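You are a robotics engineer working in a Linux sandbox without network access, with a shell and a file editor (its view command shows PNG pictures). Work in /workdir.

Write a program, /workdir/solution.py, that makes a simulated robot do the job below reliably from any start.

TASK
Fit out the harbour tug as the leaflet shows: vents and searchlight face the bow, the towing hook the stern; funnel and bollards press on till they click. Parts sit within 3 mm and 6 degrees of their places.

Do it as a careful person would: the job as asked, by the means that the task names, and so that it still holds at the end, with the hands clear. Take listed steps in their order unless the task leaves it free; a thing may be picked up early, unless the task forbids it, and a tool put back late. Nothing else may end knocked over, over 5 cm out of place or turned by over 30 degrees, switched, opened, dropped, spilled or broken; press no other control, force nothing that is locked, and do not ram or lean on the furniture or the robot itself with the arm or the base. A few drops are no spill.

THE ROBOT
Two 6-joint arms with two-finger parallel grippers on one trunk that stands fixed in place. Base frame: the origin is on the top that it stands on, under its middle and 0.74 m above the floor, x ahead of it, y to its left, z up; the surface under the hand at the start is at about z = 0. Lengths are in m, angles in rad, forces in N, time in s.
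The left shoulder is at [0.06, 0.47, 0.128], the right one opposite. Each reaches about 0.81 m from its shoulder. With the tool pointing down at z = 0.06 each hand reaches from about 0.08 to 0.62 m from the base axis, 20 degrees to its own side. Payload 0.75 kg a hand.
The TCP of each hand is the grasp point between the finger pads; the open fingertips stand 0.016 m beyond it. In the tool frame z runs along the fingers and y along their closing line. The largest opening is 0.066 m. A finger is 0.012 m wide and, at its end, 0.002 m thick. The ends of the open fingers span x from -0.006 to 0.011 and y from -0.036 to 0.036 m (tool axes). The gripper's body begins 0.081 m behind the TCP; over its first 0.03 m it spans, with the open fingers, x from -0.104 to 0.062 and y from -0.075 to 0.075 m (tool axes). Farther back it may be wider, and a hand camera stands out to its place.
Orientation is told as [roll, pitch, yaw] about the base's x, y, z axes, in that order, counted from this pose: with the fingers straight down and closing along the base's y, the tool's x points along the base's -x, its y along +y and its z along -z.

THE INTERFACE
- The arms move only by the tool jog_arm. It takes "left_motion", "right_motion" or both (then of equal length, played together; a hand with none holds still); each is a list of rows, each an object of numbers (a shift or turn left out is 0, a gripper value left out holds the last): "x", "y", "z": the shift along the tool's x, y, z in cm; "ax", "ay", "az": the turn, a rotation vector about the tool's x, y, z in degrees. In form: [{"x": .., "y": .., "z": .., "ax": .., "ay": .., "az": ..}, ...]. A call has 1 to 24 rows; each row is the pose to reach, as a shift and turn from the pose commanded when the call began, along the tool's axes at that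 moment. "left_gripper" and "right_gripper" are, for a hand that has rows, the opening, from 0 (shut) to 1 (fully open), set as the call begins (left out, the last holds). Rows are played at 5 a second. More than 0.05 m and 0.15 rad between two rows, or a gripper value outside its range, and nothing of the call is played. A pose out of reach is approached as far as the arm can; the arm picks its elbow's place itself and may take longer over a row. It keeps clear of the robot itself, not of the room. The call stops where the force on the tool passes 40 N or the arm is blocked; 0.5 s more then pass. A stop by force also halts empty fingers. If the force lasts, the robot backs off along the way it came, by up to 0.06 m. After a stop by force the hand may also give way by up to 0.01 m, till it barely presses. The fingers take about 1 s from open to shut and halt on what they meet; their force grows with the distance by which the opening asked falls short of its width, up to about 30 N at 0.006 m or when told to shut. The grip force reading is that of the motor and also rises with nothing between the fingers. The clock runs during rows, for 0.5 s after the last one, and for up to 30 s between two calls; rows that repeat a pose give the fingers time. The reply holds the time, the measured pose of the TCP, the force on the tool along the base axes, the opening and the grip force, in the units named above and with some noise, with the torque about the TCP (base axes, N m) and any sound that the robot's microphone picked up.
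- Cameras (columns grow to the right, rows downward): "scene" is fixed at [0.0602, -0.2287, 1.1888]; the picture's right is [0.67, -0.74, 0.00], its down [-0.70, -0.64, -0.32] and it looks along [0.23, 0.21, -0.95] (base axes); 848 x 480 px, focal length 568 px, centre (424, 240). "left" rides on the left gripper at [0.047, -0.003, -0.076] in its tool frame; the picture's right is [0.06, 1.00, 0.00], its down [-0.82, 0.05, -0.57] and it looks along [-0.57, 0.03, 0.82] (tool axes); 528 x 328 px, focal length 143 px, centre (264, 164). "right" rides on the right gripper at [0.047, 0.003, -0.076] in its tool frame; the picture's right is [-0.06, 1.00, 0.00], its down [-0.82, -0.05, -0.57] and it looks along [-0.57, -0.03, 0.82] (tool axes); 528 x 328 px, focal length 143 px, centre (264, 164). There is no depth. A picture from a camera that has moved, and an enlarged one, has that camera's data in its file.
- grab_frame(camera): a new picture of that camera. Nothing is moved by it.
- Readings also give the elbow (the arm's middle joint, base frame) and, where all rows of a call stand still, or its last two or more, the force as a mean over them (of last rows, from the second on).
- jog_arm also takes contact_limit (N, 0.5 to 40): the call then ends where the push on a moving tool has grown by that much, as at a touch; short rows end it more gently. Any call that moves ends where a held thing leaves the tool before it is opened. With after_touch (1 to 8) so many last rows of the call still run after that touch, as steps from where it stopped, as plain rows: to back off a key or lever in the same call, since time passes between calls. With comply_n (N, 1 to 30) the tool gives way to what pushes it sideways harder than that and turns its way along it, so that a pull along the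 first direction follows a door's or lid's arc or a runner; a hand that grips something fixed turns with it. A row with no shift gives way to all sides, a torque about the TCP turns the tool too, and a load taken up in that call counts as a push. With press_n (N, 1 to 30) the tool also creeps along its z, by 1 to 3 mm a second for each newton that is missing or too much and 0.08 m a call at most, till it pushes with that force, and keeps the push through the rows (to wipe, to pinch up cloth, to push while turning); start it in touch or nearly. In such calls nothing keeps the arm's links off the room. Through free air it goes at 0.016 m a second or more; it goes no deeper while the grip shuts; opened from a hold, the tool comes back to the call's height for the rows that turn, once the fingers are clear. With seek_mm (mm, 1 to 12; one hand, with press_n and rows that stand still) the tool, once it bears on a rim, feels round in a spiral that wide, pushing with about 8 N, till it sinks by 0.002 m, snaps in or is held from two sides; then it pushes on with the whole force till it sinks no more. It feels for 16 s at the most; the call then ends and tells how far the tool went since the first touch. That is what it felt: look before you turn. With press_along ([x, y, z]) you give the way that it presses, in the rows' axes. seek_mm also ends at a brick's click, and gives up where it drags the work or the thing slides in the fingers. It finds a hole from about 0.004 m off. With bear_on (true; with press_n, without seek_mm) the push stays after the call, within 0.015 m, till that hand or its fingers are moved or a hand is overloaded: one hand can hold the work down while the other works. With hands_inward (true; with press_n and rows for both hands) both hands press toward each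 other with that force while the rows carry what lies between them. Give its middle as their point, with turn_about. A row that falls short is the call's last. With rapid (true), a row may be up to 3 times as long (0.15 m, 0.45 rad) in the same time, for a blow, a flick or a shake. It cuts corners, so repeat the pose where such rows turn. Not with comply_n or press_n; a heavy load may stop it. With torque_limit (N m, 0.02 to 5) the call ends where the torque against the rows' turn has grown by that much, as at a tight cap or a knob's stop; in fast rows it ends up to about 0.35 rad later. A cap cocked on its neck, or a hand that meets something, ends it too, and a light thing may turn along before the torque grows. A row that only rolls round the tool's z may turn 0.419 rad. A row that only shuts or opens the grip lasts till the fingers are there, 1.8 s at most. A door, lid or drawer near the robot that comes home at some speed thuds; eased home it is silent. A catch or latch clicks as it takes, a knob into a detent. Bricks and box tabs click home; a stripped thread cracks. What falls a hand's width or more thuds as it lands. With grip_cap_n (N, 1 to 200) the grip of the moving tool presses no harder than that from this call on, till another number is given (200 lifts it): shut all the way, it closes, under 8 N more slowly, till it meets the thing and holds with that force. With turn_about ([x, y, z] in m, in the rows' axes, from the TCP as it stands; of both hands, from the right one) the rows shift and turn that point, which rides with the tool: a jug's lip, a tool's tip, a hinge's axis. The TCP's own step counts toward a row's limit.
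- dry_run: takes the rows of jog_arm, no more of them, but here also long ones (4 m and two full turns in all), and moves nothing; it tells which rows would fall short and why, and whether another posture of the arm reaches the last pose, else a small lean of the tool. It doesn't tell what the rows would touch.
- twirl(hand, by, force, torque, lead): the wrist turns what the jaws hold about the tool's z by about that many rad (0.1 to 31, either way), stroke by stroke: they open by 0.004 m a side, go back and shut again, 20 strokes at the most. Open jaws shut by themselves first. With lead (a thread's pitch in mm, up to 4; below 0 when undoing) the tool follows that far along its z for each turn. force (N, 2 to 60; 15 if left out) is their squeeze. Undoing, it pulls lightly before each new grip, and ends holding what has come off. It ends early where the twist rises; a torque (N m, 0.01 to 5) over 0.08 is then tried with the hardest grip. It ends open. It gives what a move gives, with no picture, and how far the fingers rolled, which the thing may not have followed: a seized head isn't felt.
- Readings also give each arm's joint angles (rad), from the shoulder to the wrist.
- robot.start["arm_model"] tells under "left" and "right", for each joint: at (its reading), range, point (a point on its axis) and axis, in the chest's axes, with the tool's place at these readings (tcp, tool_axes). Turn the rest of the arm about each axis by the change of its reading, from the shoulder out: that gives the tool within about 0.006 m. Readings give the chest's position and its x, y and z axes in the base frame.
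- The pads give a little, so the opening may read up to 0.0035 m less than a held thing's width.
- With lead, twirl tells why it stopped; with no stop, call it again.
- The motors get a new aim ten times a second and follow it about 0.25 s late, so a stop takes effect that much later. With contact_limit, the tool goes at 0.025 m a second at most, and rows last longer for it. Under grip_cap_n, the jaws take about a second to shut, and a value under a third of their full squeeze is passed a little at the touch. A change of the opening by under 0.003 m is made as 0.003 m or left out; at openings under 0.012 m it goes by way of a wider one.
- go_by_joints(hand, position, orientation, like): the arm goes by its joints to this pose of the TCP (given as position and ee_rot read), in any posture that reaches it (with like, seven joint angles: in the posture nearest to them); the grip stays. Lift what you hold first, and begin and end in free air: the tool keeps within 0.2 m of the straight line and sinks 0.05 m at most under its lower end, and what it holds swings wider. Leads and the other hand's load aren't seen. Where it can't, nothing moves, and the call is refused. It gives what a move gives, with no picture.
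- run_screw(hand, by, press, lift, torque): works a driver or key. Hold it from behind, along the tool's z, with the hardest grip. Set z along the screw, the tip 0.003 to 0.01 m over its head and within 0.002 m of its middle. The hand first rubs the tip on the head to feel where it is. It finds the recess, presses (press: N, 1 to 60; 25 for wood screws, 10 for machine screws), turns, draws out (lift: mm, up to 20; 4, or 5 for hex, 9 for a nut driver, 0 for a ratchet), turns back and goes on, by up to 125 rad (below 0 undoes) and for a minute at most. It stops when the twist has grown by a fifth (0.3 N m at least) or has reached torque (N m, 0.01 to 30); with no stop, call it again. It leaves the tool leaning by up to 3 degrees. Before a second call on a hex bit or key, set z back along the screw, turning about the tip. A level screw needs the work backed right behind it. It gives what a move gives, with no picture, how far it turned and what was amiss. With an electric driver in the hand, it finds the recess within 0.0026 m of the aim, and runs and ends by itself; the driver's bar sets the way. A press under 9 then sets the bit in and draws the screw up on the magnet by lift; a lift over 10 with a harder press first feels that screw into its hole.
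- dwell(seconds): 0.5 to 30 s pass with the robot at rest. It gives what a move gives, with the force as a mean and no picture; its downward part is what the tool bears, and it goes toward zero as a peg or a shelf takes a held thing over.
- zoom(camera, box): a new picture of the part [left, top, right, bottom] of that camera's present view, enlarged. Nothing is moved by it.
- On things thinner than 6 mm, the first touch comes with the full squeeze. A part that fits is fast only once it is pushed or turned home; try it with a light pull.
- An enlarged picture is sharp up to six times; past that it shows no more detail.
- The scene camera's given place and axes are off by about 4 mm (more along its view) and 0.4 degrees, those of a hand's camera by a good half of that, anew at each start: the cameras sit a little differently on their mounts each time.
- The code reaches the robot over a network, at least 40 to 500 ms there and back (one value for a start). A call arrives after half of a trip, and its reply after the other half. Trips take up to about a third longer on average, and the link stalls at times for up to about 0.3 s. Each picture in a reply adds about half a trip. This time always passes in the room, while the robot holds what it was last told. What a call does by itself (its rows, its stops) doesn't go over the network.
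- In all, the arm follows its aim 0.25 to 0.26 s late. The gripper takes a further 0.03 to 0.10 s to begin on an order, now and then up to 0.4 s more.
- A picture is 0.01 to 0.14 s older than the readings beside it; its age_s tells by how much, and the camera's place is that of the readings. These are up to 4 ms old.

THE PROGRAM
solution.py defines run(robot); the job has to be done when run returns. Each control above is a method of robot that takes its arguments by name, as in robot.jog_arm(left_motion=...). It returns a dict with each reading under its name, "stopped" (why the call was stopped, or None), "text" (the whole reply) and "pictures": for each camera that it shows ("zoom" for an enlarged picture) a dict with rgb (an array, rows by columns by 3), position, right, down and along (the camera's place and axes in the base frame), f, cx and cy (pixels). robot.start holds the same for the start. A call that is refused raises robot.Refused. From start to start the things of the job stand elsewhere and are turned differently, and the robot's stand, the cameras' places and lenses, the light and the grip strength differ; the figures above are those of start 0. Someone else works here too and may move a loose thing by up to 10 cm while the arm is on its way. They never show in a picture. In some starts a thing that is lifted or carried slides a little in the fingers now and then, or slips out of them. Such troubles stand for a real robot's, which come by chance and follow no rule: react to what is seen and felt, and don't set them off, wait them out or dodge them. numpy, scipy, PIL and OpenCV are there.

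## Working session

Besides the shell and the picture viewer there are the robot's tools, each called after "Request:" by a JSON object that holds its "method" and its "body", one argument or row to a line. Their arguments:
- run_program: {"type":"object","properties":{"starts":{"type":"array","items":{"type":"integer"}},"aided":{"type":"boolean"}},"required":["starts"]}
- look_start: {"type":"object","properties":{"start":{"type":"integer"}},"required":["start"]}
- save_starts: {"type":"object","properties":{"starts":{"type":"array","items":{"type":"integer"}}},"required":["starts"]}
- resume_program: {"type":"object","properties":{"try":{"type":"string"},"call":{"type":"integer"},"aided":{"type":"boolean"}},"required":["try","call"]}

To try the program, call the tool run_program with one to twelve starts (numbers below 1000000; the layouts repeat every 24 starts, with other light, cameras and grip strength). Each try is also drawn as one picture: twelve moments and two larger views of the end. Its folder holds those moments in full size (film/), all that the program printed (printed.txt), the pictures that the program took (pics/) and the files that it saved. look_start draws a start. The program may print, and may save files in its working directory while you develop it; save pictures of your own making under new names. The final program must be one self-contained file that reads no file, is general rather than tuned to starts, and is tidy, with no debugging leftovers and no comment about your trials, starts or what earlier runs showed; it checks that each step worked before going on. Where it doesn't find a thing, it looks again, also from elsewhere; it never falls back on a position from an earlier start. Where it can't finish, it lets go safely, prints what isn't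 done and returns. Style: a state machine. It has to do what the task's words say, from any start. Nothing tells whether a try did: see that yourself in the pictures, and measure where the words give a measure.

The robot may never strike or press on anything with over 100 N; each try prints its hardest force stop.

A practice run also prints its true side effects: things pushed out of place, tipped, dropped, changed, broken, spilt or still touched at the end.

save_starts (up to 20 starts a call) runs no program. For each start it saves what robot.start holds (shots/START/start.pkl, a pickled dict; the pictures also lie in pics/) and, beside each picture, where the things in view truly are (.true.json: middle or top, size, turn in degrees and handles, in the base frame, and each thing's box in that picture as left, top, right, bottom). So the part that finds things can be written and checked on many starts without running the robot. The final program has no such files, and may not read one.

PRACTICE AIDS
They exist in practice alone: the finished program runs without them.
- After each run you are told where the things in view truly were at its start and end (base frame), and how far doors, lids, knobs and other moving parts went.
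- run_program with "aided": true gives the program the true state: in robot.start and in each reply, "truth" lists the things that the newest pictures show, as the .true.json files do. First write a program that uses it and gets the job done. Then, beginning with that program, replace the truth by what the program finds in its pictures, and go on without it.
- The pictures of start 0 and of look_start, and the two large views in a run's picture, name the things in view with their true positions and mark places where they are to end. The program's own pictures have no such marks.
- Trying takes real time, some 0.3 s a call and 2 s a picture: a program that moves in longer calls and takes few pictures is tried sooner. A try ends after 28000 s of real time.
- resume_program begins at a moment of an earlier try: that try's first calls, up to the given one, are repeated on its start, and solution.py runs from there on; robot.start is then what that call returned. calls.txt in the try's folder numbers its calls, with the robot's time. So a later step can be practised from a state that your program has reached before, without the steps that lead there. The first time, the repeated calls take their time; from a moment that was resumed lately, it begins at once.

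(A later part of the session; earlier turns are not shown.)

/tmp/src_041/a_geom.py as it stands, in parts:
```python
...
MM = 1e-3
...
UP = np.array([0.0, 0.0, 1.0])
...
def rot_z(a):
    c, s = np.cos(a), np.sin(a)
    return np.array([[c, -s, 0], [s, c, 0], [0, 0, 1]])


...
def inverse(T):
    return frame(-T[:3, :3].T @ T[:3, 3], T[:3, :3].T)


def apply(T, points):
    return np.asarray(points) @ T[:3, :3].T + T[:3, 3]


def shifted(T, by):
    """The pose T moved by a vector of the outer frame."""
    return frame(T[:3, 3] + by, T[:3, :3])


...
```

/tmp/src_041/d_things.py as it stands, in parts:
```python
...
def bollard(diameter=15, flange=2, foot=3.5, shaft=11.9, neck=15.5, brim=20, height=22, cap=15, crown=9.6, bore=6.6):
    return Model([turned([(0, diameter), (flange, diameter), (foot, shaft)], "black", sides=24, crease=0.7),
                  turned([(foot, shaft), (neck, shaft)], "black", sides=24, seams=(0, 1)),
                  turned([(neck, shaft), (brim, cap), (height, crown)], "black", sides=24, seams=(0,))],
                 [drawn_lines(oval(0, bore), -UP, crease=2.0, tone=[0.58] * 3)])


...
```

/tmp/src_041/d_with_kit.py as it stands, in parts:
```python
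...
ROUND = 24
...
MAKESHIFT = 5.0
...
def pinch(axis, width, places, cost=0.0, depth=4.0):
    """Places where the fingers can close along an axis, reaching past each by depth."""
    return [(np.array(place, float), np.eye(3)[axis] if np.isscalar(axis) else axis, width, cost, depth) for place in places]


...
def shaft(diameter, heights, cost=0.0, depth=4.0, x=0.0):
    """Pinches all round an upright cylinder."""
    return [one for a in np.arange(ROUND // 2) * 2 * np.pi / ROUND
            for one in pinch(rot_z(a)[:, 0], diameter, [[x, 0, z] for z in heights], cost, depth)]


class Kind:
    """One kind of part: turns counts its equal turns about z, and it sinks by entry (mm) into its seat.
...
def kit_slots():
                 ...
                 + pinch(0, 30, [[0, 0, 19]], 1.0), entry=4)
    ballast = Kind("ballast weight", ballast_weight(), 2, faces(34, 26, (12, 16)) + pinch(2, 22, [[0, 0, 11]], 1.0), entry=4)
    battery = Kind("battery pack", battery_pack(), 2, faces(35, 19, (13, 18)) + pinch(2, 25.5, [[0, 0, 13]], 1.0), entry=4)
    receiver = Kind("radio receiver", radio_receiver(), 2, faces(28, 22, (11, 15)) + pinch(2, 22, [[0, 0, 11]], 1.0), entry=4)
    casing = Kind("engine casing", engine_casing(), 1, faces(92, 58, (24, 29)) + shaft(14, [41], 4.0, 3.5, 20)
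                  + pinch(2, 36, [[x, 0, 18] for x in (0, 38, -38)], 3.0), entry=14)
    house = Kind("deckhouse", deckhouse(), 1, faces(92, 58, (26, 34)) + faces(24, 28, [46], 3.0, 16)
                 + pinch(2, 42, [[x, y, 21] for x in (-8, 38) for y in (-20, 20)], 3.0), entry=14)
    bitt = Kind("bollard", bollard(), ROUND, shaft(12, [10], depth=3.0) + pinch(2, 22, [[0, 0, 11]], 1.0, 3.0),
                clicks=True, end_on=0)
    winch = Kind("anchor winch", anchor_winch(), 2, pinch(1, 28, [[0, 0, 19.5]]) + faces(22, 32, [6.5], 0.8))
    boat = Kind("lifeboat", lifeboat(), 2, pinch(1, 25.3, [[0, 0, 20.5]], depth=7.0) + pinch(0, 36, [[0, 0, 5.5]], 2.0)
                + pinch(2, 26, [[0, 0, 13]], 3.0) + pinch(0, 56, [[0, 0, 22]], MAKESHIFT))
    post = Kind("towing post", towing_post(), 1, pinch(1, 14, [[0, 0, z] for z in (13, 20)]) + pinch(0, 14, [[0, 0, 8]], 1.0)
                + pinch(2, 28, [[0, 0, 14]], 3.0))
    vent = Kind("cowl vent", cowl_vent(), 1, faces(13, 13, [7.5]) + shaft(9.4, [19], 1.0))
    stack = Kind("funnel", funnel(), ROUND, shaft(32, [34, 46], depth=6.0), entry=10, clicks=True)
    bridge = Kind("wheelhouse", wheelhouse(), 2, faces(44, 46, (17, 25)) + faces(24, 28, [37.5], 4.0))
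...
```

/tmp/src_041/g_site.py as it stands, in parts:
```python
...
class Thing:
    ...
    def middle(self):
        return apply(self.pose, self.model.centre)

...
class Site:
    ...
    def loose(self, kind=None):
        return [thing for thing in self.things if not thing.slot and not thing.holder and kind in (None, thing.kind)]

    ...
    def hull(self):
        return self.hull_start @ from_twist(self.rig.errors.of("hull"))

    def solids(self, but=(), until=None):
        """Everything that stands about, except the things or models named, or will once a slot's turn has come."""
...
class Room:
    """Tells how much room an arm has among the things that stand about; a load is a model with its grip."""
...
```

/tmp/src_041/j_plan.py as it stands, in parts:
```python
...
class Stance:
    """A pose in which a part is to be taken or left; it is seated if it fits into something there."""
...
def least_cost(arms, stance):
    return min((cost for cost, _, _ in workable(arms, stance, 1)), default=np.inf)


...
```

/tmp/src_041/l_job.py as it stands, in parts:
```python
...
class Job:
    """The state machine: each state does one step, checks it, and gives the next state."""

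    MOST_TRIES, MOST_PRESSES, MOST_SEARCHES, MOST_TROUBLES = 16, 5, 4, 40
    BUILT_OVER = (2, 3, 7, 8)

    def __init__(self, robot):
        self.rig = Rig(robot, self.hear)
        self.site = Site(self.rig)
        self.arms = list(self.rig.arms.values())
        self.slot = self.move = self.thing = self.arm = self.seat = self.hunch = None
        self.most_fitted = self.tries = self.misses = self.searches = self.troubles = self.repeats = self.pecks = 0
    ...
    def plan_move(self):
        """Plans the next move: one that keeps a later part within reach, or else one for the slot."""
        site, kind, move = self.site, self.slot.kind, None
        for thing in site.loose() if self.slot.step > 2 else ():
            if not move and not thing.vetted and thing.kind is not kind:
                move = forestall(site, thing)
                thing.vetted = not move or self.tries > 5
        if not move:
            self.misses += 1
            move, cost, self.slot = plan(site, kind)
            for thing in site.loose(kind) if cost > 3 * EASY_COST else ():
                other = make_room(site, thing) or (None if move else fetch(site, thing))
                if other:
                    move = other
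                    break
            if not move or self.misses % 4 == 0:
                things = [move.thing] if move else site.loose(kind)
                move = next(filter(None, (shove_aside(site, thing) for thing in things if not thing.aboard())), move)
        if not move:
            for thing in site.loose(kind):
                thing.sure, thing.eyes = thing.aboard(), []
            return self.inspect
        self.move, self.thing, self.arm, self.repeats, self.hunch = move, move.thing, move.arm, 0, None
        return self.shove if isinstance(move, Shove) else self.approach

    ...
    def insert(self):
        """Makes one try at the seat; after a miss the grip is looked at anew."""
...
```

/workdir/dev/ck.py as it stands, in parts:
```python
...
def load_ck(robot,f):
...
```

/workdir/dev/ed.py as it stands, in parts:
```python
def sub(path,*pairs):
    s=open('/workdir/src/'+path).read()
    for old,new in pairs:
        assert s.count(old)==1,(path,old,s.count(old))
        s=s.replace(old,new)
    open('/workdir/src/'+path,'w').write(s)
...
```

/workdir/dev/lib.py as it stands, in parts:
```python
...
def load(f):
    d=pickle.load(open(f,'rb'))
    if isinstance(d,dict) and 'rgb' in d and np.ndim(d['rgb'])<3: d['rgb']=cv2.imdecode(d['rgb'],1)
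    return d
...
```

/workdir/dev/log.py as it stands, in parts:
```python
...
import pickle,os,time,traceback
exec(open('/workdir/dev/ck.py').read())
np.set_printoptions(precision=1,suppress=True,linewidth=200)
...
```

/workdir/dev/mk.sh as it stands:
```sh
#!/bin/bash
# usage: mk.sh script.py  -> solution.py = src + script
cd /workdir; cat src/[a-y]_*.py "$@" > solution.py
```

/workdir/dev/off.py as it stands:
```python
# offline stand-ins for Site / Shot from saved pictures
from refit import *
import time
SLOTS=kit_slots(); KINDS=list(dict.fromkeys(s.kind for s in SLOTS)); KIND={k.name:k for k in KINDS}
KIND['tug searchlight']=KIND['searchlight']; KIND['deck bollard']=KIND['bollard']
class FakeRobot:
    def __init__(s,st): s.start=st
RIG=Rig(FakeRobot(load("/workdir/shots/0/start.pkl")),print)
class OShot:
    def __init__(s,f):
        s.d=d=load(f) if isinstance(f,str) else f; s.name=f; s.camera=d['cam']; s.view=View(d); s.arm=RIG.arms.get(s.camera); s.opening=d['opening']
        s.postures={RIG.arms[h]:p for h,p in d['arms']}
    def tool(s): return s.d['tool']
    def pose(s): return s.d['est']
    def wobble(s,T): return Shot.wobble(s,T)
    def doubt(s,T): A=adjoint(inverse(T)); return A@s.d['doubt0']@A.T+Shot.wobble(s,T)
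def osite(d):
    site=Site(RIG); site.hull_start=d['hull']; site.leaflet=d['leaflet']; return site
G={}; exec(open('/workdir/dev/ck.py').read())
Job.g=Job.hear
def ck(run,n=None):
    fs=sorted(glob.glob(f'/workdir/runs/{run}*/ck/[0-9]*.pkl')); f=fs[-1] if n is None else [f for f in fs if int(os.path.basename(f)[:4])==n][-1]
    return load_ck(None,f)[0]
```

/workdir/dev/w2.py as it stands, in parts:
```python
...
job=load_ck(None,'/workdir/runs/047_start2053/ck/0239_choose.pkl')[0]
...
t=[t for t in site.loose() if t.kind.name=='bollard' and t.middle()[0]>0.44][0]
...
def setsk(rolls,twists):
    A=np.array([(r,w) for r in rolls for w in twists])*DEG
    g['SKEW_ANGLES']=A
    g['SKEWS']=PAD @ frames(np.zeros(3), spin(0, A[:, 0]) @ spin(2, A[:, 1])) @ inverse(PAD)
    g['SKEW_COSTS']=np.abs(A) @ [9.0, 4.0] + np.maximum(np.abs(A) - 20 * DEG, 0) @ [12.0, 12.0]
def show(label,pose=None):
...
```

```bash
cd /workdir && cat src/i_find.py
```

```text
# ---------------------------------------------------------------- finding parts in pictures

WORK_AREA = np.array([[-0.065, -0.56], [0.68, 0.56]])
DECK_POINTS = np.array([[x, y, DECK + 1] for x in range(-180, 180, 6) for y in range(-48, 49, 6)
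                        if (abs(y) < 30 if abs(x) > 100 else abs(y) > 33)]) * MM


def on_table(points):
    return ((points[..., :2] > WORK_AREA[0]) & (points[..., :2] < WORK_AREA[1])).all(-1)


def level_doubt(T, shift, height, tilt, turn):
    """The covariance of a pose from deviations (mm, degrees) along and about the base's axes."""
    carry = adjoint(frame(axes=T[:3, :3].T))
    return carry @ spread([shift, shift, height], [tilt, tilt, turn]) @ carry.T


def swept(points, shifts):
    """The x, y and z of the points after each of the shifts."""
    return np.float32(points.T.copy())[:, None] + np.float32(shifts.T.copy())[:, :, None]


class Spot:
    """A place where a picture shows something unknown: a convex outline at the height of a low part."""

    def __init__(self, outline):
        self.outline, self.middle = outline, (outline.min(0) + outline.max(0)) / 2
        self.radius = np.linalg.norm(outline - self.middle, axis=1).max()


class Search:
    """Tells parts from the bare table in one picture; but names the known things that are to be looked for too."""

    level, ground, doubt = 0.0, (0, 0, -0.1), (2, 0.3, 0.3, 6)

    def __init__(self, site, shot, but=()):
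        self.site, self.shot, self.but, self.likenesses = site, shot, list(but), {}
        self.refresh()
        tint = np.log((self.view.image + 10) / (self.grey() + 10))
        self.tint = np.stack([tint[..., 0] - tint[..., 1], tint[..., 2] - tint[..., 1], tint.mean(2)])
        self.bare = np.maximum(self.likeness(self.ground), 0.3)

    def grey(self):
        """The table's colour in this picture, or in the camera's last one that showed enough of it."""
        enough = self.free.mean() > 0.1
        if enough or self.shot.camera not in self.site.greys:
            pixels = self.view.image[(self.free > 0) | (not enough)][::7]
            dull = np.ptp(pixels, axis=1) / (pixels.mean(1) + 1)
            self.site.greys[self.shot.camera] = np.median(pixels[dull <= np.percentile(dull, 55)], 0)
        return self.site.greys[self.shot.camera]

    def shows_ground(self, points):
        free = (np.abs(points[..., :2] - WORK_AREA.mean(0)) < np.ptp(WORK_AREA, axis=0) / 2 + 0.03).all(-1)
        free[free] = ~self.view.blockers.hides(points[free], self.view.pose[:3, 3], 2 * MM)
        return free

    def refresh(self):
        """Works out anew where the picture shows the ground, as far as the known things go."""
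        self.view = self.site.view(self.shot, self.but)
        pixels = np.stack(np.meshgrid(*[np.arange(1.5, size, 4) for size in self.view.shape]), -1)
        free = self.shows_ground(self.view.on_level(pixels, self.level))
        self.free = cv2.resize(free.astype(np.uint8), tuple(self.view.shape), interpolation=cv2.INTER_NEAREST)

    def likeness(self, colour):
        if colour not in self.likenesses:
            (red, blue, light), depth = self.tint, float(np.hypot(*colour[:2]))
            share = np.clip((red * colour[0] + blue * colour[1]) / (depth ** 2 + 1e-6), 0.55, 1.2)
            off = ((red - share * colour[0]) ** 2 + (blue - share * colour[1]) ** 2) / (0.06 + 0.1 * depth) ** 2
            light = np.maximum(light, colour[2]) if colour == COLOURS["black"] else light
            self.likenesses[colour] = np.exp(-0.5 * (off + (light - colour[2]) ** 2 / (0.4 + 0.4 * min(depth, 0.5)) ** 2))
        return self.likenesses[colour]

    def hints(self, names):
        """For each colour, how much more each pixel is like it than like the ground."""
        return np.array([self.likeness(COLOURS[name]) - self.bare for name in names])

    def scale(self, point):
        """Pixels to the metre at a point."""
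        return self.view.f / max((point - self.view.pose[:3, 3]) @ self.view.pose[:3, 2], 0.03)

    def spots(self):
        """The places on the table where there are edges or colours that nothing known accounts for."""
        sharp = self.view.edge_field(1).max(0) > 50
        odd = (np.hypot(self.tint[0], self.tint[1]) > 0.25) | (self.tint[2] > 0.35)
        marks = (sharp | odd) * cv2.erode(self.free, np.ones((3, 3)))
        _, labels, stats, _ = cv2.connectedComponentsWithStats(cv2.morphologyEx(marks, cv2.MORPH_CLOSE, np.ones((5, 5))))
        spots = []
        for label in np.nonzero(stats[1:, cv2.CC_STAT_AREA] > 12)[0] + 1:
            pixels = cv2.convexHull(np.argwhere(labels == label)[:, ::-1].astype(np.float32))[:, 0]
            spot = Spot(self.view.on_level(pixels, 0.012))
            if on_table(spot.middle) and min(cv2.minAreaRect(pixels)[1]) > 4 * MM * self.scale(spot.middle):
                spot.marks = stats[label, cv2.CC_STAT_AREA] / self.scale(spot.middle) ** 2
                spots.append(spot)
        return sorted(spots, key=lambda spot: -spot.marks)

    def spot_of(self, thing):
        corners = thing.corners()
        corners[:, 2] = np.minimum(corners[:, 2], 0.05)
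        return Spot(self.view.on_level(self.view.project(corners), 0.012))

    def judge(self, kind, fit):
        """Adds to a fit how well the colours agree, how much of the part shows, and what it explains in all."""
        eye = apply(inverse(fit.pose), self.view.pose[:3, 3])
        points, colours = kind.model.surface(eye)
        points = apply(fit.pose, points)
        seen = self.view.sees(points)
        length = fit.count * 3.0 / self.scale(fit.pose[:3, 3]) / MM
        fit.kind, fit.shown, fit.traced, fit.tinted, fit.score = kind, seen.mean(), (fit.support - 0.3) * length, 0.0, 0.0
        if seen.any():
            names, which = np.unique(colours[seen], return_inverse=True)
            local = apply(inverse(self.view.pose), points[seen]).T
            fit.tinted = self.view.look_up(np.array([self.likeness(COLOURS[name]) for name in names]), which, local).mean()
            hint = self.view.look_up(self.hints(names), which, local).mean()
            fit.score = (fit.support - 0.35 + 0.6 * hint) * length
        return fit

    def confirm(self, kind, T, cov):
        """Fits a part near a pose."""
        return self.judge(kind, locate(kind.model, self.view, T, cov + self.shot.doubt(T), 3.0, 1500))

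    def vote(self, thing, T, cov):
        """Adds how well the picture bears out each facing of a part that stands at about a pose."""
        if len(thing.votes) > 1 and T[2, 2] > 0.95:
            thing.votes += [self.confirm(thing.kind, T @ facing, cov).score for facing in thing.kind.facings]

    def guesses(self, kind, rest, spot):
        """The likeliest poses of a part that lies in a certain way at a spot."""
        view, model, scale = self.view, kind.model, self.scale(spot.middle)
        radius = np.linalg.norm(apply(rest, model.points)[:, :2], axis=1).max()
        step = max(radius / 9, 1.3 / scale, spot.radius / 25, 1.3 * MM)
        span = np.arange(0, spot.radius + 0.6 * radius, step)
        shifts = np.stack(np.meshgrid(*[np.r_[-span[:0:-1], span]] * 2, [0.0]), -1).reshape(-1, 3)
        centre = view.on_level(view.project(spot.middle), self.level + min(apply(rest, model.centre)[2], 0.025))
        centre[2] = self.level
        period = 2 * np.pi / (kind.turns if abs(rest[2, 2]) > 0.99 else 1)
        names = sorted(set(model.colours) - {""})
        layers = self.hints(names) * self.free
        into_view = inverse(view.pose)
        shifts = shifts @ view.pose[:3, :3]

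        def colour_scores(layers, T, shifts, most):
            points, colours = model.surface(apply(inverse(T), view.pose[:3, 3]))
            some = slice(None, None, len(points) // most + 1)
            places = swept(apply(into_view @ T, points[some]), shifts)
            return view.look_up(layers, np.searchsorted(names, colours[some]), places).mean(1)

        inside = cv2.fillConvexPoly(np.zeros_like(self.free), cv2.convexHull(np.int32(view.project(spot.outline))), 1)
        likely = (layers + self.bare) * (inside & self.free)
        rough = np.max([colour_scores(likely, frame(centre, rot_z(yaw)) @ rest, shifts, 25)
                        for yaw in np.arange(0, period, np.pi / 4)], 0)
        if rough.max() < 0.15:
            return []
        shifts = shifts[np.argsort(-rough)[:250]]
        first = shifts[:30].mean(0)
        centre, shifts = centre + view.pose[:3, :3] @ first, shifts - first
        blur = 2 * int(0.8 * step * scale + 0.5) + 1
        field = (view.edge_field(blur) - 35) * (self.free > 0)
        found = []
        for yaw in np.arange(0, period - 1e-6, period / np.ceil(period / min(1.8 * step / radius, 0.27))):
            T = frame(centre, rot_z(yaw)) @ rest
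            trace = view.outline(model, T, max(3.0, radius * scale / 9), blocked=False)
            edges = view.look_up(field, trace.directions(), swept(apply(trace.local, trace.points), shifts))
            scores = edges @ trace.shares() / 100 + 0.6 * colour_scores(layers, T, shifts, 50)
            found.append((scores.max(), yaw, shifted(T, view.pose[:3, :3] @ shifts[scores.argmax()])))
        peaks = [entry for before, entry, after in zip(found[-1:] + found, found, found[1:] + found[:1])
                 if entry[0] >= max(before[0], after[0], 0.05)]
        return [(score, T) for score, _, T in peaks]

    def recognise(self, kinds, spot, any_way=False):
        """The fits of parts at a spot, the best first."""
        fits = []
        for kind in kinds:
            found = [entry for rest in (kind.rests if any_way else kind.usual) for entry in self.guesses(kind, rest, spot)]
            found.sort(key=lambda entry: -entry[0])
            fits += [self.confirm(kind, T, level_doubt(T, *self.doubt)) for score, T in found[:4] if score > 0.6 * found[0][0]]
        return sorted(fits, key=lambda fit: -fit.score)


class DeckSearch(Search):
    """Looks for parts that lie, maybe tilted, at about a level: on the deck, or on what some steps have fitted."""

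    ground, doubt = (0.185, -0.36, 0.0), (2, 5, 8, 8)

    def __init__(self, site, shot, level, steps):
        self.level, self.steps = level, steps
        super().__init__(site, shot)

    def grey(self):
        points = apply(self.site.hull(), DECK_POINTS)
        column, row = np.int32(self.view.project(points[self.view.sees(points, 0.0)]) + 0.5).T
        if len(row) < 15:
            return self.site.greys[self.shot.camera]
        return (np.median(self.view.image[row, column], 0) + 10) / [1.37, 1.137, 0.793] - 10

    def shows_ground(self, points):
        floors = [HULL] + [slot.thing for slot in self.site.fitted() if slot.step < 4 or slot.step in self.steps]
        free = (np.abs(apply(inverse(self.site.hull()), points) - HULL.centre) < HULL.size / 2 + 0.015)[..., :2].all(-1)
        free[free] = ~Cover(self.site.blockers(self.shot, floors)).hides(points[free], self.view.pose[:3, 3], MM)
        return free

    def spots(self):
        """Squares that cover the level, as far as the picture shows it."""
        square = np.array([[-1, -1, 0], [1, -1, 0], [1, 1, 0], [-1, 1, 0]]) * 0.03
        spots = [Spot(apply(self.site.hull(), square + [x, y, self.level + 0.012]))
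                 for x in np.arange(-0.192, 0.22, 0.05) for y in (-0.045, 0.0, 0.045)]
        if self.steps:
            tops = Cover([entry for slot in self.site.fitted() if slot.step in self.steps
                          for entry in slot.kind.model.placed(slot.thing.pose)])
            spots = [spot for spot in spots if tops.distance(spot.middle[None], 1.0) < 0.035]
        return [spot for spot in spots if self.view.frames(spot.middle[None], 20).all()]

    def settled(self, fit):
        """The fit's pose, moved along the line of sight till the part rests on something; None if it can't."""
        model = fit.kind.model
        shifts = np.outer(np.arange(-15, 15, 0.5) * MM, unit(apply(fit.pose, model.centre) - self.view.pose[:3, 3]))
        free = Room(self.site.solids()).for_load(frames(fit.pose[:3, 3] + shifts, fit.pose[:3, :3]), model) > -MM
        return shifted(fit.pose, shifts[free][-1]) if free.any() and not free[-1] else None


def alike(kind, A, B):
    """Whether two poses of a part are much the same, but for its equal turns."""
    turn = min(gap(A, B @ equal)[1] for equal in kind.equals)
    return turn < 0.5 and np.linalg.norm(apply(A, kind.model.centre) - apply(B, kind.model.centre)) < 0.4 * kind.model.size.max()


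def plain(fit):
    return fit.support > 0.55 and fit.tinted > 0.25 and fit.shown > 0.6


def likely(fit):
    return fit.support > 0.5 and fit.tinted > (0.25 if fit.support < 0.75 else 0.12) and fit.score > 20


def borne_out(fit):
    """Whether a fit bears out a part that was known to be there."""
    return likely(fit) or fit.support > 0.62 and fit.traced > 25


def take_stock(site, shot, any_way=False, keep=()):
    """Brings the list of loose parts, but for those to keep, in line with a picture; one that seems gone gets a last look."""
    search, doubted = Search(site, shot), []
    for thing in site.loose():
        if thing not in keep and search.view.frames(thing.skin()).mean() > 0.95:
            search.view = site.view(shot, [thing])
            fit = search.confirm(thing.kind, thing.pose, thing.cov)
            if thing.sure and borne_out(fit):
                if shot.arm and plain(fit):
                    thing.pose = fit.pose
            elif fit.shown > min(thing.shown, 0.6):
                site.things.remove(thing)
                doubted.append(thing)
    tried = []
    while True:
        search.refresh()
        spots = [search.spot_of(thing) for thing in doubted]
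        spots = [spot for spot in search.spots() + spots if search.view.frames(spot.middle[None], 25).all()
                 and all(np.linalg.norm(spot.middle - middle) > 0.006 for middle in tried)]
        if not spots or len(tried) > 12:
            break
        tried.append(spots[0].middle)
        fits = search.recognise(site.wanted(), spots[0], any_way or any(thing.fallen() for thing in doubted))
        fits = [fit for fit in fits if likely(fit) and not site.occupied(fit)]
        if fits and (plain(fits[0]) or fits[0].kind in site.missing()):
            best = fits[0]
            rivals = [fit.score for fit in fits if fit.kind is not best.kind or not alike(best.kind, fit.pose, best.pose)]
            thing = Thing(best.kind, best.pose, level_doubt(best.pose, 2, 0.5, 0.4, 3))
            former = [old for old in doubted if old.kind is best.kind and np.linalg.norm(old.middle() - thing.middle()) < 0.04]
            doubted = [old for old in doubted if old not in former]
            thing.shown, thing.eyes = best.shown, sum((old.eyes for old in former), [])
            thing.sure = bool(shot.arm) and plain(best) and max(rivals, default=0) < 0.86 * best.score
            if thing.sure:
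                search.vote(thing, thing.pose, thing.cov)
                thing.face_as_seen()
            unmoved = [old for old in former if old.sure and np.linalg.norm(old.middle() - thing.middle()) < 4 * MM]
            site.add(unmoved[0] if unmoved and not thing.sure else thing)
    for old in doubted:
        if (old.sure or not old.eyes) and old.kind in site.missing() and not site.occupied(old):
            old.sure, old.shown, old.eyes = False, 0.5, []
            site.things.append(old)


def take_stock_aboard(site, shot):
    """Lists the missing parts that a picture shows lying on the hull, its hatches or its wheelhouse."""
    fits = []
    for level, steps in ((DECK * MM - 0.004, ()), (0.103, (3,)), (0.147, (7, 8))):
        search = DeckSearch(site, shot, level, steps)
        fits += [(fit, search) for spot in search.spots() for fit in search.recognise(site.missing(), spot, True) if plain(fit)]
    for fit, search in sorted(fits, key=lambda found: -found[0].score):
        pose = search.settled(fit) if likely(fit) and fit.kind in site.missing() and not site.occupied(fit) else None
        if pose is not None:
            thing = Thing(fit.kind, pose, level_doubt(pose, 2, 1.5, 4, 4))
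            thing.sure = True
            site.add(thing)


def look_again(site, shot, thing):
    """Corrects the pose of a part, and of those beside it, by a close picture; tells whether it may still be there."""
    search, kind = Search(site, shot, [thing]), thing.kind
    best = search.confirm(kind, thing.pose, thing.cov)
    if not thing.aboard():
        for fit in search.recognise([kind], search.spot_of(thing), thing.fallen()):
            if fit.score > (1.05 if alike(kind, fit.pose, thing.pose) else 1.2) * best.score and not site.occupied(fit, [thing]):
                best = fit
    if not borne_out(best) or thing.aboard() and best.support < 0.58:
        return best.shown < 0.45
    thing.votes *= alike(kind, best.pose, thing.pose)
    thing.pose = min(best.pose @ kind.equals, key=lambda pose: gap(pose, thing.pose)[1])
    search.vote(thing, thing.pose, thing.cov)
    if thing.votes.argmax():
        thing.face_as_seen()
        thing.pose = search.confirm(kind, thing.pose, thing.cov).pose
    take_stock(site, shot, keep=[thing])
    return True


def scan(site, camera, any_way=False):
    """Looks over the table with one camera, and more closely at whatever is unknown or unsure."""
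    rig = site.rig
    wide = Search(site, rig.shoot(camera))
    eye, framed = wide.view.pose[:3, 3], []
    clear = wide.view.sees(site.unseen, 0.012, 20) & (np.linalg.norm(site.unseen - eye, axis=1) < wide.view.f / 380)
    site.unseen = site.unseen[~clear]
    spots = [spot for spot in wide.spots() if site.missing() and wide.scale(spot.middle) > 300]
    if camera in rig.arms:
        spots += [wide.spot_of(thing) for thing in site.loose() if not thing.sure and unit(eye - thing.middle())[2] > 0.8
                  and site.view(wide.shot, [thing]).sees(thing.skin()).mean() > 0.5]
    for spot in spots:
        if not any(view.frames(spot.outline, 25).all() for view in framed):
            shot = rig.shoot(camera, np.r_[spot.outline, spot.outline + 0.015 * UP], 0.025, 6.0)
            take_stock(site, shot, any_way)
            framed.append(shot.sight())


def table_points(site):
    """Points all over the bare table, a little above it."""
    steps = [np.arange(low + 0.02, high - 0.04, 0.02) for low, high in WORK_AREA.T]
    grid = np.stack(np.meshgrid(*steps, [0.01]), -1).reshape(-1, 3)
    if site.leaflet is not None:
        local = apply(inverse(site.leaflet), grid)
        grid = grid[(local[:, 0] < 0) | (np.abs(local[:, 1]) > 0.21)]
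    return grid[Cover(site.solids()).distance(grid, 0.02) > 0.008]


def deck_stations(site, point, reach):
    """Points round each of the stretches of the deck that lie within reach of a point, the nearest first."""
    corners = np.array([[x, y, z] for x in (-0.07, 0, 0.07) for y in (-0.06, 0, 0.06) for z in (0.085, 0.11)])
    stations = [apply(site.hull(), corners + [x, 0, 0]) for x in (-0.155, -0.05, 0.055, 0.16)]
    distances = [np.linalg.norm((points.mean(0) - point)[:2]) for points in stations]
    return [stations[k] for k in np.argsort(distances) if distances[k] < reach]


def look_at(site, points, distance, but=(), earlier=(), slant=0.0):
    """Takes a hand's camera to a good view of the points, at about a slant and unlike earlier ones; tells the arm."""
    middle, cover = (points.min(0) + points.max(0)) / 2, Cover(site.solids(but))
    ways = [rot_z(turn + lean) @ rot_y(lean) @ UP for lean in (0.1, 0.35, 0.6, 0.85) for turn in np.arange(6) * np.pi / 3]
    merits = [(~cover.hides(points, middle + distance * way)).mean() - 0.3 * (1 + 4 * slant) * (np.arccos(way[2]) - slant) ** 2
              - 0.5 * sum(unit(eye - middle) @ way > 0.93 for eye in earlier) for way in ways]
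    for k in np.argsort(merits)[::-1]:
        choices = [(effort(arm.joints(), posture) + 8 * np.linalg.norm(middle - arm.chain.base[:3, 3]), arm, posture)
                   for arm in site.rig.arms.values() if not arm.load
                   for posture in viewpoints(site, arm, middle + distance * ways[k], middle)[:1]]
        for _, arm, posture in sorted(choices, key=lambda choice: choice[0]):
            if route(site, arm, posture, FULL_OPENING) is not None:
                travel(site, arm, posture, FULL_OPENING)
                return arm
    return None
```

```bash
cd /workdir && sed -n 1,230p src/g_site.py
```

```text
# ---------------------------------------------------------------- what stands where


def hand_points():
    """Points on the hand with shut fingers, the room that each needs, and the finger (+1, -1) that it rides on."""
    sets = [(np.r_[solid.skin(15 * MM)[0], solid.corners], 6 * MM, 0) for solid in HAND_BODY]
    for k, solid in enumerate(finger_solids(0.0)):
        pitch, room = ((3.2, 0.0), (6.0, 1.0), (11.0, 3.0))[k % 3]
        rim = np.linspace(solid.rings[0], np.roll(solid.rings[0], 1, 0), 4).reshape(-1, 3)
        sets.append((np.r_[solid.skin(pitch * MM)[0], rim], room * MM, 1 if k < 3 else -1))
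    return [np.concatenate(column) for column in zip(*[
        (points, np.full(len(points), room), np.full(len(points), side)) for points, room, side in sets])]


HAND_POINTS, HAND_ROOM, HAND_SIDES = hand_points()
HAND_CORNERS = np.concatenate([solid.corners for solid in HAND_BODY[:3]])
HAND_MARKS = np.unique(cKDTree(HAND_POINTS).query(
    [share * corner + (1 - share) * other for solid in HAND_BODY[:3] + finger_solids(0.0)
     for corner, other in zip(*solid.rings) for share in (0, 0.5, 1)])[1])


def hand_at(opening):
    return HAND_POINTS + np.outer(HAND_SIDES * opening, [0, 0.5, 0])


def arm_solids(arm, q, opening):
    places, axes, tool = arm.chain.links(q)
    placed = [(solid, tool) for solid in HAND_BODY + finger_solids(opening)]
    for start, end in (places[1:3], places[2:4]):
        along = unit(end - start)
        placed.append((LINK, frame(start, np.c_[np.cross(axes[1], along), axes[1], along])))
    return placed


def off_the_feet(points):
    """How far points are from the zones round the arms' feet into which the robot doesn't take its hands."""
    radial = np.hypot(points[:, 0] - 0.06, np.abs(points[:, 1]) - 0.47) - 0.105
    return np.hypot(np.maximum(radial, 0), np.maximum(points[:, 2] - 0.075, 0)) - 0.014


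def carried(poses, points):
    """Points of a moving frame at each of its poses, in one list."""
    return (points @ np.swapaxes(poses[:, :3, :3], 1, 2) + poses[:, None, :3, 3]).reshape(-1, 3)


class Thing:
    """A part of the kit; its pose is in the base frame, and cov is the doubt about it in its own."""

    def __init__(self, kind, pose, cov):
        self.kind, self.model, self.pose, self.cov = kind, kind.model, pose, cov
        self.slot, self.holder, self.grip = None, None, None
        self.sure, self.shown, self.eyes = False, 1.0, []
        self.moves, self.vetted = 0, False
        self.votes = np.zeros(len(kind.facings))

    def face_as_seen(self):
        """Turns the pose to the facing for which the pictures have given most votes."""
        best = self.votes.argmax()
        self.pose, self.votes = self.pose @ self.kind.facings[best], np.roll(self.votes, -best)

    def wants_a_look(self):
        return not self.sure and len(self.eyes) < 3

    def fallen(self):
        return abs(self.pose[2, 2] - self.kind.usual[0][2, 2]) > 0.2

    def aboard(self):
        return self.middle()[2] > self.model.size.max() / 2 + 0.02

    def middle(self):
        return apply(self.pose, self.model.centre)

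    def corners(self):
        return apply(self.pose, self.model.box)

    def skin(self):
        return apply(self.pose, self.model.points[::5])


class Site:
    """All that is known to stand on the table."""

    def __init__(self, rig):
        self.rig, self.things, self.greys = rig, [], {}
        self.hull_start = self.leaflet = None
        self.standing, self.slots, self.unseen = standing_things(), kit_slots(), np.zeros((0, 3))

    def loose(self, kind=None):
        return [thing for thing in self.things if not thing.slot and not thing.holder and kind in (None, thing.kind)]

    def slots_for(self, kind):
        return [slot for slot in self.slots if slot.kind is kind and not slot.thing]

    def wanted(self):
        """The kinds of part that are still to be fitted."""
        return list(dict.fromkeys(slot.kind for slot in self.slots if not slot.thing))

    def missing(self):
        return [kind for kind in self.wanted() if len(self.loose(kind)) < len(self.slots_for(kind))]

    def occupied(self, fit, but=()):
        """Whether a fitted part would stand inside something known."""
        model = fit.kind.model
        return (Cover(self.solids(but)).distance(apply(fit.pose, model.points - 2 * MM * model.normals), MM) < -MM).mean() > 0.2

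    def add(self, thing):
        """Lists a part; if that makes too many, in place of one that was only glimpsed or is listed hard by."""
        stale = [old for old in self.loose(thing.kind) if old.shown < 0.6 or np.linalg.norm(old.middle() - thing.middle()) < 0.03]
        if stale and thing.kind not in self.missing():
            self.things.remove(min(stale, key=lambda old: old.shown))
        self.things.append(thing)

    def place_of(self, slot):
        bearer = slot.bearer
        ground = self.hull() if not bearer else bearer.thing.pose if bearer.thing else self.place_of(bearer)
        return ground @ slot.place

    def home_of(self, slot):
        """Where a slot would be if no joint under it had any play."""
        return (self.home_of(slot.bearer) if slot.bearer else self.hull()) @ slot.place

    def fit_into(self, slot, thing):
        thing.slot, slot.thing, thing.holder, thing.eyes = slot, thing, None, []
        thing.pose, thing.cov = self.place_of(slot), level_doubt(self.place_of(slot), 0.45, 0.3, 0.3, 0.6)

    def hull(self):
        return self.hull_start @ from_twist(self.rig.errors.of("hull"))

    def solids(self, but=(), until=None):
        """Everything that stands about, except the things or models named, or will once a slot's turn has come."""
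        placed = list(self.standing)
        for slot in self.slots[:self.slots.index(until) if until else 0]:
            if not slot.thing:
                placed += slot.kind.model.placed(self.place_of(slot))
        if self.hull_start is not None and HULL not in but:
            placed += HULL.placed(self.hull())
        if self.leaflet is not None and LEAFLET not in but:
            placed += LEAFLET.placed(self.leaflet)
        for thing in self.things:
            if thing not in but and not thing.holder:
                placed += thing.model.placed(thing.pose)
        return placed

    def blockers(self, shot, but=()):
        """What may block the sight in a picture, except the things or models named."""
        blockers = self.solids(but)
        for arm, posture in shot.postures.items():
            blockers += arm_solids(arm, *posture)
        if shot.arm:
            tool, load = shot.tool(), shot.arm.load
            blockers += [(solid, tool) for solid in finger_solids(shot.opening)]
            if load and load not in but:
                blockers += load.model.placed(tool @ load.grip)
        return blockers

    def view(self, shot, but=()):
        return shot.view.put(shot.pose(), self.blockers(shot, but))

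    def find_hull(self, shot):
        """Looks for the planked deck all over the table."""
        view = self.view(shot, [HULL])
        x, y = np.meshgrid(np.arange(0, 0.7, 0.004), np.arange(-0.5, 0.5, 0.004), indexing="ij")
        at = view.project(np.stack([x, y, np.full_like(x, DECK * MM)], -1)).astype(np.float32)
        plan = cv2.remap(view.image, at, None, cv2.INTER_LINEAR) + 1
        tint = np.log(plan / np.median(plan[plan.min(2) > 2], 0))
        warm = ((tint[..., 0] - tint[..., 2] > 0.35) & (tint[..., 0] > 0)).astype(np.uint8)
        _, labels, stats, _ = cv2.connectedComponentsWithStats(cv2.morphologyEx(warm, cv2.MORPH_OPEN, np.ones((3, 3))))
        fits = []
        for label in np.argsort(-stats[1:, cv2.CC_STAT_AREA])[:3] + 1:
            patch = np.c_[x[labels == label], y[labels == label]]
            keel = np.linalg.eigh(np.cov(patch.T))[1][:, 1]
            fits += [locate(HULL, view, frame([*patch.mean(0), 0], rot_z(heading(way))),
                            spread([15, 15, 1], [0.1, 0.1, 4]), 3) for way in (keel, -keel)]
        best = max(fits, key=lambda fit: fit.support, default=None)
        if best and best.support > 0.55:
            self.hull_start = frame([*best.pose[:2, 3], 0], rot_z(heading(best.pose[:3, 0])))
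            self.learn_from_hull(shot)
        return self.hull_start is not None

    def find_leaflet(self, shot):
        view = self.view(shot, [LEAFLET])
        fits = []
        for x in np.arange(0.45, 0.7, 0.06):
            for y in np.arange(-0.3, 0.31, 0.1):
                for yaw in (-0.2, 0.0, 0.2):
                    T = frame([x, y, 0], rot_z(yaw))
                    fits += guesses(LEAFLET, view, T, spread([15, 24, 0.1], [0.01, 0.01, 2.6]), 1500, 1)[0]
        fits = [locate(LEAFLET, view, T, spread([10, 10, 3], [0.3, 0.5, 1.5]), 3, 1500)
                for _, T in sorted(fits, key=lambda found: -found[0])[:8]]
        best = max(fits, key=lambda fit: fit.support * min(fit.count, 150) ** 0.5, default=None)
        if best and best.support > 0.6:
            self.leaflet = frame([*best.pose[:2, 3], 0], rot_z(heading(best.pose[:3, 0])))

    def fitted(self):
        return [slot for slot in self.slots if slot.thing]

    def doubt_fitted(self):
        """Calls for another look at the fitted parts that stand free, since one may have been touched."""
        for slot in self.fitted():
            slot.reviewed &= slot.step < 3 or any(other.bearer is slot for other in self.fitted())

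    def learn_from_hull(self, shot):
        """Corrects the estimate of the robot's errors by where a picture shows the hull, and gives that pose."""
        errors, T = self.rig.errors, self.hull()
        reach = shot.reach(T)
        reach[:, Errors.BLOCKS["hull"]] = np.eye(6)
        doubt = reach @ errors.cov @ reach.T + shot.wobble(T)
        fit = locate(HULL, self.view(shot, [HULL]), T, doubt)
        if fit.support > 0.55 and fit.count > 60:
            shown = inverse(shot.pose()) @ fit.pose
            errors.learn(reach, doubt, to_twist(inverse(T) @ fit.pose), fit.cov)
            for thing in self.things:
                if thing.slot:
                    thing.pose = self.hull() @ inverse(T) @ thing.pose
            return shot.pose() @ shown
        return None

    def learn_from_fingers(self, shot):
        """Corrects the estimate of a camera's mount by where its picture shows the fingers."""
        errors, T = self.rig.errors, shot.tool()
        reach = np.zeros((6, len(errors.values)))
        reach[:, Errors.BLOCKS[shot.camera]][:, -6:] = -adjoint(shot.arm.lens())
        doubt = reach @ errors.cov @ reach.T + spread(0.3, 0.1)
        fit = locate(finger_model(shot.opening), shot.view.put(shot.pose()), T, doubt)
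        if fit.support > 0.5:
            errors.learn(reach, doubt, to_twist(inverse(T) @ fit.pose), fit.cov)
        return fit
```

```bash
cd /workdir && cat >> dev/w2.py <<'E'
setsk((0,8,-8,16,-16,24,-24),(0,14,-14,28,-28))
for d in ([0,0,5],[2,0,5],[4,0,5],[7,-1,5],[7,-1,0]):
    show(str(d),shifted(t.pose,np.array(d)*MM))
print([ (e/MM).round() for e in t.eyes])
for o in site.loose(): print(o.kind.name,(o.middle()/MM).round(), round(apply(o.pose,o.model.points)[:,2].min()/MM,1))
E
python3 dev/w2.py | tail -23
cat > dev/w3.py <<'E'
from off import *
for run in ('029_start61','031_start1021','047_start2053'):
    fs=sorted(glob.glob(f'/workdir/runs/{run}/ck/*_choose.pkl'))
    for f in fs[:12]:
        try: job=load_ck(None,f)[0]
        except Exception as e: print(run,e); break
        site=job.site
        print(run,os.path.basename(f),[((apply(inverse(site.hull()),t.middle())/MM).round(1)) for t in site.loose() if t.kind.name=='bollard' and t.middle()[0]>0.43])
E
python3 dev/w3.py; grep -n -i "bollard\|hull" shots/13/*/*scene*.true.json | head; python3 - <<'E'
import json,glob
for f in glob.glob('/workdir/shots/13/pics/*.true.json'):
    d=json.load(open(f)); 
    L=d if isinstance(d,list) else d.get('things',d)
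    print(f,[x for x in L if 'boll' in str(x) or 'hull' in str(x)])
E
```

```text
[-6, -90, 0] [('left', 0), ('right', 0)] [] 0.7
[0, 0, 5] [('left', 5), ('right', 4)] [(np.float64(16.9), 'right', 34, 22, array([ 16.,   4., -28.])), (np.float64(17.5), 'right', 34, 22, array([-16.,  -4., -28.]))] 0.3
[2, 0, 5] [('left', 4), ('right', 4)] [(np.float64(17.0), 'right', 34, 22, array([ 16.,   4., -28.]))] 0.3
[4, 0, 5] [('left', 4), ('right', 7)] [(np.float64(16.8), 'right', 27, 22, array([ 16.,   4., -28.])), (np.float64(17.1), 'right', 34, 22, array([ 16.,   4., -28.]))] 0.3
[7, -1, 5] [('left', 6), ('right', 11)] [(np.float64(13.2), 'right', 34, 22, array([ 16.,   2., -14.])), (np.float64(14.3), 'right', 27, 22, array([ 16.,   4., -28.]))] 0.3
[7, -1, 0] [('left', 0), ('right', 0)] [] 0.2
[array([459., -11., 196.])]
deckhouse [ 432. -502.   27.] 1.8
anchor winch [ 182. -386.   14.] 0.2
bollard [ 234. -155.    5.] -2.8
searchlight [ 194. -214.   13.] -0.3
bollard [ 404. -355.    7.] -0.8
wheelhouse [  51. -160.   18.] -1.7
bollard [202.   2.   7.] -0.6
funnel [291.   8.  14.] -2.6
cowl vent [ 175. -145.   19.] -2.2
engine casing [128. 120.  21.] -1.7
cowl vent [326. 266.  21.] -0.4
lifeboat [484.  45.  14.] 1.1
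towing post [523.  95.  15.] 0.6
wheelhouse roof [ 527. -282.   10.] 0.4
mast [ 538. -403.   65.] -0.3
bollard [452. -30.   4.] -3.6
029_start61 0117_choose.pkl [array([-110. ,   78.6,    6.1])]
029_start61 0139_choose.pkl [array([-110.5,   78.4,    6.1])]
029_start61 0163_choose.pkl [array([-110.8,   78.2,    6.1])]
029_start61 0233_choose.pkl [array([-110.6,   78.2,    6.1])]
029_start61 0253_choose.pkl [array([-110.6,   78.1,    6.1])]
029_start61 0256_choose.pkl [array([-110.7,   78.1,    6.1])]
029_start61 0259_choose.pkl [array([-110.6,   78.1,    6.1])]
029_start61 0261_choose.pkl [array([-110.6,   78. ,    6. ])]
029_start61 0263_choose.pkl [array([-110.6,   77.9,    6. ])]
029_start61 0286_choose.pkl [array([-110.5,   77.9,    6. ])]
029_start61 0309_choose.pkl [array([-110.5,   77.8,    6. ])]
029_start61 0313_choose.pkl [array([-110.6,   77.8,    6. ])]
031_start1021 0171_choose.pkl [array([-113.5,   82.1,    7.4])]
031_start1021 0197_choose.pkl [array([-114.2,   81.9,    7.4])]
031_start1021 0221_choose.pkl [array([-114.1,   81.8,    7.4])]
031_start1021 0243_choose.pkl [array([-114.1,   81.8,    7.4])]
031_start1021 0263_choose.pkl [array([-114.1,   81.8,    7.4])]
031_start1021 0266_choose.pkl [array([-114.5,   82.1,    7.4])]
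031_start1021 0269_choose.pkl [array([-114.3,   81.9,    7.4])]
031_start1021 0271_choose.pkl [array([-114.2,   81.8,    7.4])]
031_start1021 0273_choose.pkl [array([-114.1,   81.7,    7.4])]
031_start1021 0276_choose.pkl [array([-107.3,   80.2,    8.3])]
031_start1021 0296_choose.pkl [array([-111.2,   80.1,    7.8])]
031_start1021 0315_choose.pkl [array([-111.2,   80.1,    7.8])]
047_start2053 0141_choose.pkl [array([-110. ,   77.4,    3.9])]
047_start2053 0164_choose.pkl [array([-111.4,   77.4,    3.9])]
047_start2053 0186_choose.pkl [array([-111.4,   77.3,    3.9])]
047_start2053 0207_choose.pkl [array([-111.4,   77.1,    3.9])]
047_start2053 0229_choose.pkl [array([-111.2,   76.9,    3.9])]
047_start2053 0232_choose.pkl [array([-111.4,   77. ,    3.9])]
047_start2053 0235_choose.pkl [array([-111.4,   76.9,    3.9])]
047_start2053 0237_choose.pkl [array([-111.4,   76.8,    3.9])]
047_start2053 0239_choose.pkl [array([-111.4,   76.8,    3.9])]
047_start2053 0258_choose.pkl [array([-174.9,   63.3,    7.3])]
047_start2053 0291_choose.pkl [array([-174.8,   63.3,    7.3])]
047_start2053 0314_choose.pkl [array([-174.9,   63.4,    7.3])]grep: shots/13/*/*scene*.true.json: No such file or directory
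```

```bash
cd /workdir && cat > dev/w4.py <<'E'
from off import *
import sys
job=load_ck(None,'/workdir/runs/047_start2053/ck/0239_choose.pkl')[0]
site=job.site; arms=job.arms
t=[t for t in site.loose() if t.kind.name=='bollard' and t.middle()[0]>0.44][0]
base=shaft(12, [10], depth=3.0) + pinch(2, 22, [[0, 0, 11]], 1.0, 3.0)
sets={'base':base,
 'shallow0':base+pinch(2,22,[[0,0,11]],MAKESHIFT,0.0),
 'ring':base+pinch(2,22,[3.5*rot_z(a)[:,0]+[0,0,11] for a in np.arange(6)*np.pi/3],MAKESHIFT,3.0)}
room=Room(site.solids([t]))
low=apply(t.pose,t.model.points)[:,2].min()
for name,p in sets.items():
    kind=Kind('bollard',bollard(),ROUND,p,clicks=True,end_on=0)
    print(name)
    for dz in (0,-low):
      for dy in (0,-30,-70):
        row=[]
        for dx in (-6,-3,0,3,6,9,14):
            st=Stance(room,kind,shifted(t.pose,np.array([dx*MM,dy*MM,dz])),askew=True)
            row.append(round(float(least_cost(arms,st)),1))
        print('  dz',round(dz/MM,1),'dy',dy,row,flush=True)
E
time python3 dev/w4.py
```

```text
base
  dz 0.0 dy 0 [inf, inf, inf, inf, inf, inf, inf]
  dz 0.0 dy -30 [inf, inf, inf, inf, inf, inf, inf]
  dz 0.0 dy -70 [inf, inf, inf, 11.4, 9.6, 7.9, 7.1]
  dz 3.6 dy 0 [inf, inf, inf, inf, inf, inf, 11.8]
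  dz 3.6 dy -30 [inf, inf, 13.5, 13.5, 11.0, 11.4, 7.7]
  dz 3.6 dy -70 [16.0, 13.1, 9.8, 9.3, 7.8, 5.7, 4.0]
shallow0
  dz 0.0 dy 0 [inf, inf, inf, inf, inf, inf, 19.4]
  dz 0.0 dy -30 [inf, inf, 18.6, 18.2, 18.5, 14.6, 12.5]
  dz 0.0 dy -70 [inf, 16.7, 15.3, 11.4, 9.6, 7.9, 7.1]
  dz 3.6 dy 0 [inf, 21.1, 19.7, 19.9, 17.1, 17.2, 11.8]
  dz 3.6 dy -30 [19.5, 17.9, 13.5, 13.5, 11.0, 11.4, 7.7]
  dz 3.6 dy -70 [16.0, 13.1, 9.8, 9.3, 7.8, 5.7, 4.0]
ring
  dz 0.0 dy 0 [inf, inf, inf, inf, inf, inf, 15.8]
  dz 0.0 dy -30 [inf, inf, 17.7, 16.0, 15.0, 15.3, 11.8]
  dz 0.0 dy -70 [inf, 17.5, 13.1, 11.4, 9.6, 7.9, 7.1]
  dz 3.6 dy 0 [inf, 20.4, 18.9, 17.8, 17.4, 15.6, 11.8]
  dz 3.6 dy -30 [21.6, 18.3, 13.5, 13.5, 11.0, 11.4, 7.7]
  dz 3.6 dy -70 [15.3, 13.1, 9.8, 9.3, 7.8, 5.7, 4.0]
real	0m50.378s
user	1m28.564s
sys	0m2.227s
```

```bash
cd /workdir && cat > dev/w5.py <<'E'
from off import *
A=[];S=[]
for run in sorted(glob.glob('/workdir/runs/03[0145]_start*'))+glob.glob('/workdir/runs/047_*'):
    fs=sorted(glob.glob(run+'/ck/*_choose.pkl'))
    if not fs: continue
    try: job=load_ck(None,fs[0])[0]
    except Exception as e: continue
    S+=[(t.kind.name,apply(t.pose,t.model.points)[:,2].min()/MM) for t in job.site.loose()]
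    for f in sorted(glob.glob(run+'/ck/*_align.pkl'))[::2]:
        job=load_ck(None,f)[0]; m=job.move
        low=apply(m.take.tool@m.take.grip,m.thing.model.points)[:,2].min()/MM
        low2=apply(m.thing.pose,m.thing.model.points)[:,2].min()/MM
        if low2<20: A.append((m.thing.kind.name,low2))
    if len(A)>250: break
for nm,L in (('survey',S),('approach',A)):
    v=np.array([x[1] for x in L]); b=np.array([x[1] for x in L if x[0]=='bollard'])
    print(nm,len(v),np.percentile(v,[0,2,10,50,90,98,100]).round(1),len(b),np.percentile(b,[0,2,10,50,90,98,100]).round(1))
E
time python3 dev/w5.py
```

```text
survey 380 [-6.2 -3.1 -1.8 -0.2  1.   2.   3.8] 76 [-3.4 -2.6 -1.5 -0.3  0.4  0.8  1. ]
approach 258 [-3.2 -1.9 -1.   0.1  1.2  1.8  3.5] 69 [-2.8 -2.  -0.8  0.   0.8  1.4  1.5]
real	0m31.291s
user	0m30.415s
sys	0m0.368s
```

```bash
cd /workdir && cat > /tmp/e1.py <<'E'
import sys; sys.path.insert(0,'/workdir/dev')
from ed import *
sub('g_site.py',('''    def wants_a_look(self):''','''    def raise_to_table(self):
        """Lifts a pose that the error of a picture has sunk into the table."""
        self.pose = shifted(self.pose, max(-apply(self.pose, self.model.points)[:, 2].min(), 0) * UP)

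    def wants_a_look(self):'''))
sub('l_job.py',('''        site, kind, move = self.site, self.slot.kind, None
''','''        site, kind, move = self.site, self.slot.kind, None
        for thing in site.loose():
            thing.raise_to_table()
'''),('= 16, 5, 4, 40','= 16, 7, 4, 40'))
sub('d_with_kit.py',('''pinch(2, 22, [[0, 0, 11]], 1.0, 3.0),
                clicks=True, end_on=0)''','''pinch(2, 22, [[0, 0, 11]], 1.0, 3.0)
                + pinch(2, 22, [[0, 0, 11]], MAKESHIFT, 0.0), clicks=True, end_on=0)'''))
E
python3 /tmp/e1.py; rm -f dev/STOP dev/resume.txt; dev/mk.sh dev/log.py dev/rE.py; diff -r src /tmp/src_041; cat dev/rE.py
```

```text
diff -r src/d_with_kit.py /tmp/src_041/d_with_kit.py
120,121c120,121
<     bitt = Kind("bollard", bollard(), ROUND, shaft(12, [10], depth=3.0) + pinch(2, 22, [[0, 0, 11]], 1.0, 3.0)
<                 + pinch(2, 22, [[0, 0, 11]], MAKESHIFT, 0.0), clicks=True, end_on=0)
---
>     bitt = Kind("bollard", bollard(), ROUND, shaft(12, [10], depth=3.0) + pinch(2, 22, [[0, 0, 11]], 1.0, 3.0),
>                 clicks=True, end_on=0)
diff -r src/g_site.py /tmp/src_041/g_site.py
62,65d61
<     def raise_to_table(self):
<         """Lifts a pose that the error of a picture has sunk into the table."""
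<         self.pose = shifted(self.pose, max(-apply(self.pose, self.model.points)[:, 2].min(), 0) * UP)
< 
diff -r src/l_job.py /tmp/src_041/l_job.py
8c8
<     MOST_TRIES, MOST_PRESSES, MOST_SEARCHES, MOST_TROUBLES = 16, 7, 4, 40
---
>     MOST_TRIES, MOST_PRESSES, MOST_SEARCHES, MOST_TROUBLES = 16, 5, 4, 40
140,141d139
<         for thing in site.loose():
<             thing.raise_to_table()
def run(robot):
    job=begin(robot); state=getattr(job,G['first']); n=0
    try:
        while state and n<700 and not os.path.exists('/workdir/dev/STOP'):
            n+=1
            try: state=step(job,state)
            except Trouble as t: event('TROUBLE',G['state'],job.thing.kind.name if job.thing else '',t); state=job.recover
    except Exception: log(traceback.format_exc()); print(traceback.format_exc()[-300:])
    finish(job)
```

```bash
cd /workdir && sed 's/while state and n<700/while state and n<700 and len(job.site.fitted())<5/' dev/rE.py > dev/rH.py && dev/mk.sh dev/log.py dev/rH.py && tail -9 solution.py
```

```text
def run(robot):
    job=begin(robot); state=getattr(job,G['first']); n=0
    try:
        while state and n<700 and len(job.site.fitted())<5 and not os.path.exists('/workdir/dev/STOP'):
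            n+=1
            try: state=step(job,state)
            except Trouble as t: event('TROUBLE',G['state'],job.thing.kind.name if job.thing else '',t); state=job.recover
    except Exception: log(traceback.format_exc()); print(traceback.format_exc()[-300:])
    finish(job)
```

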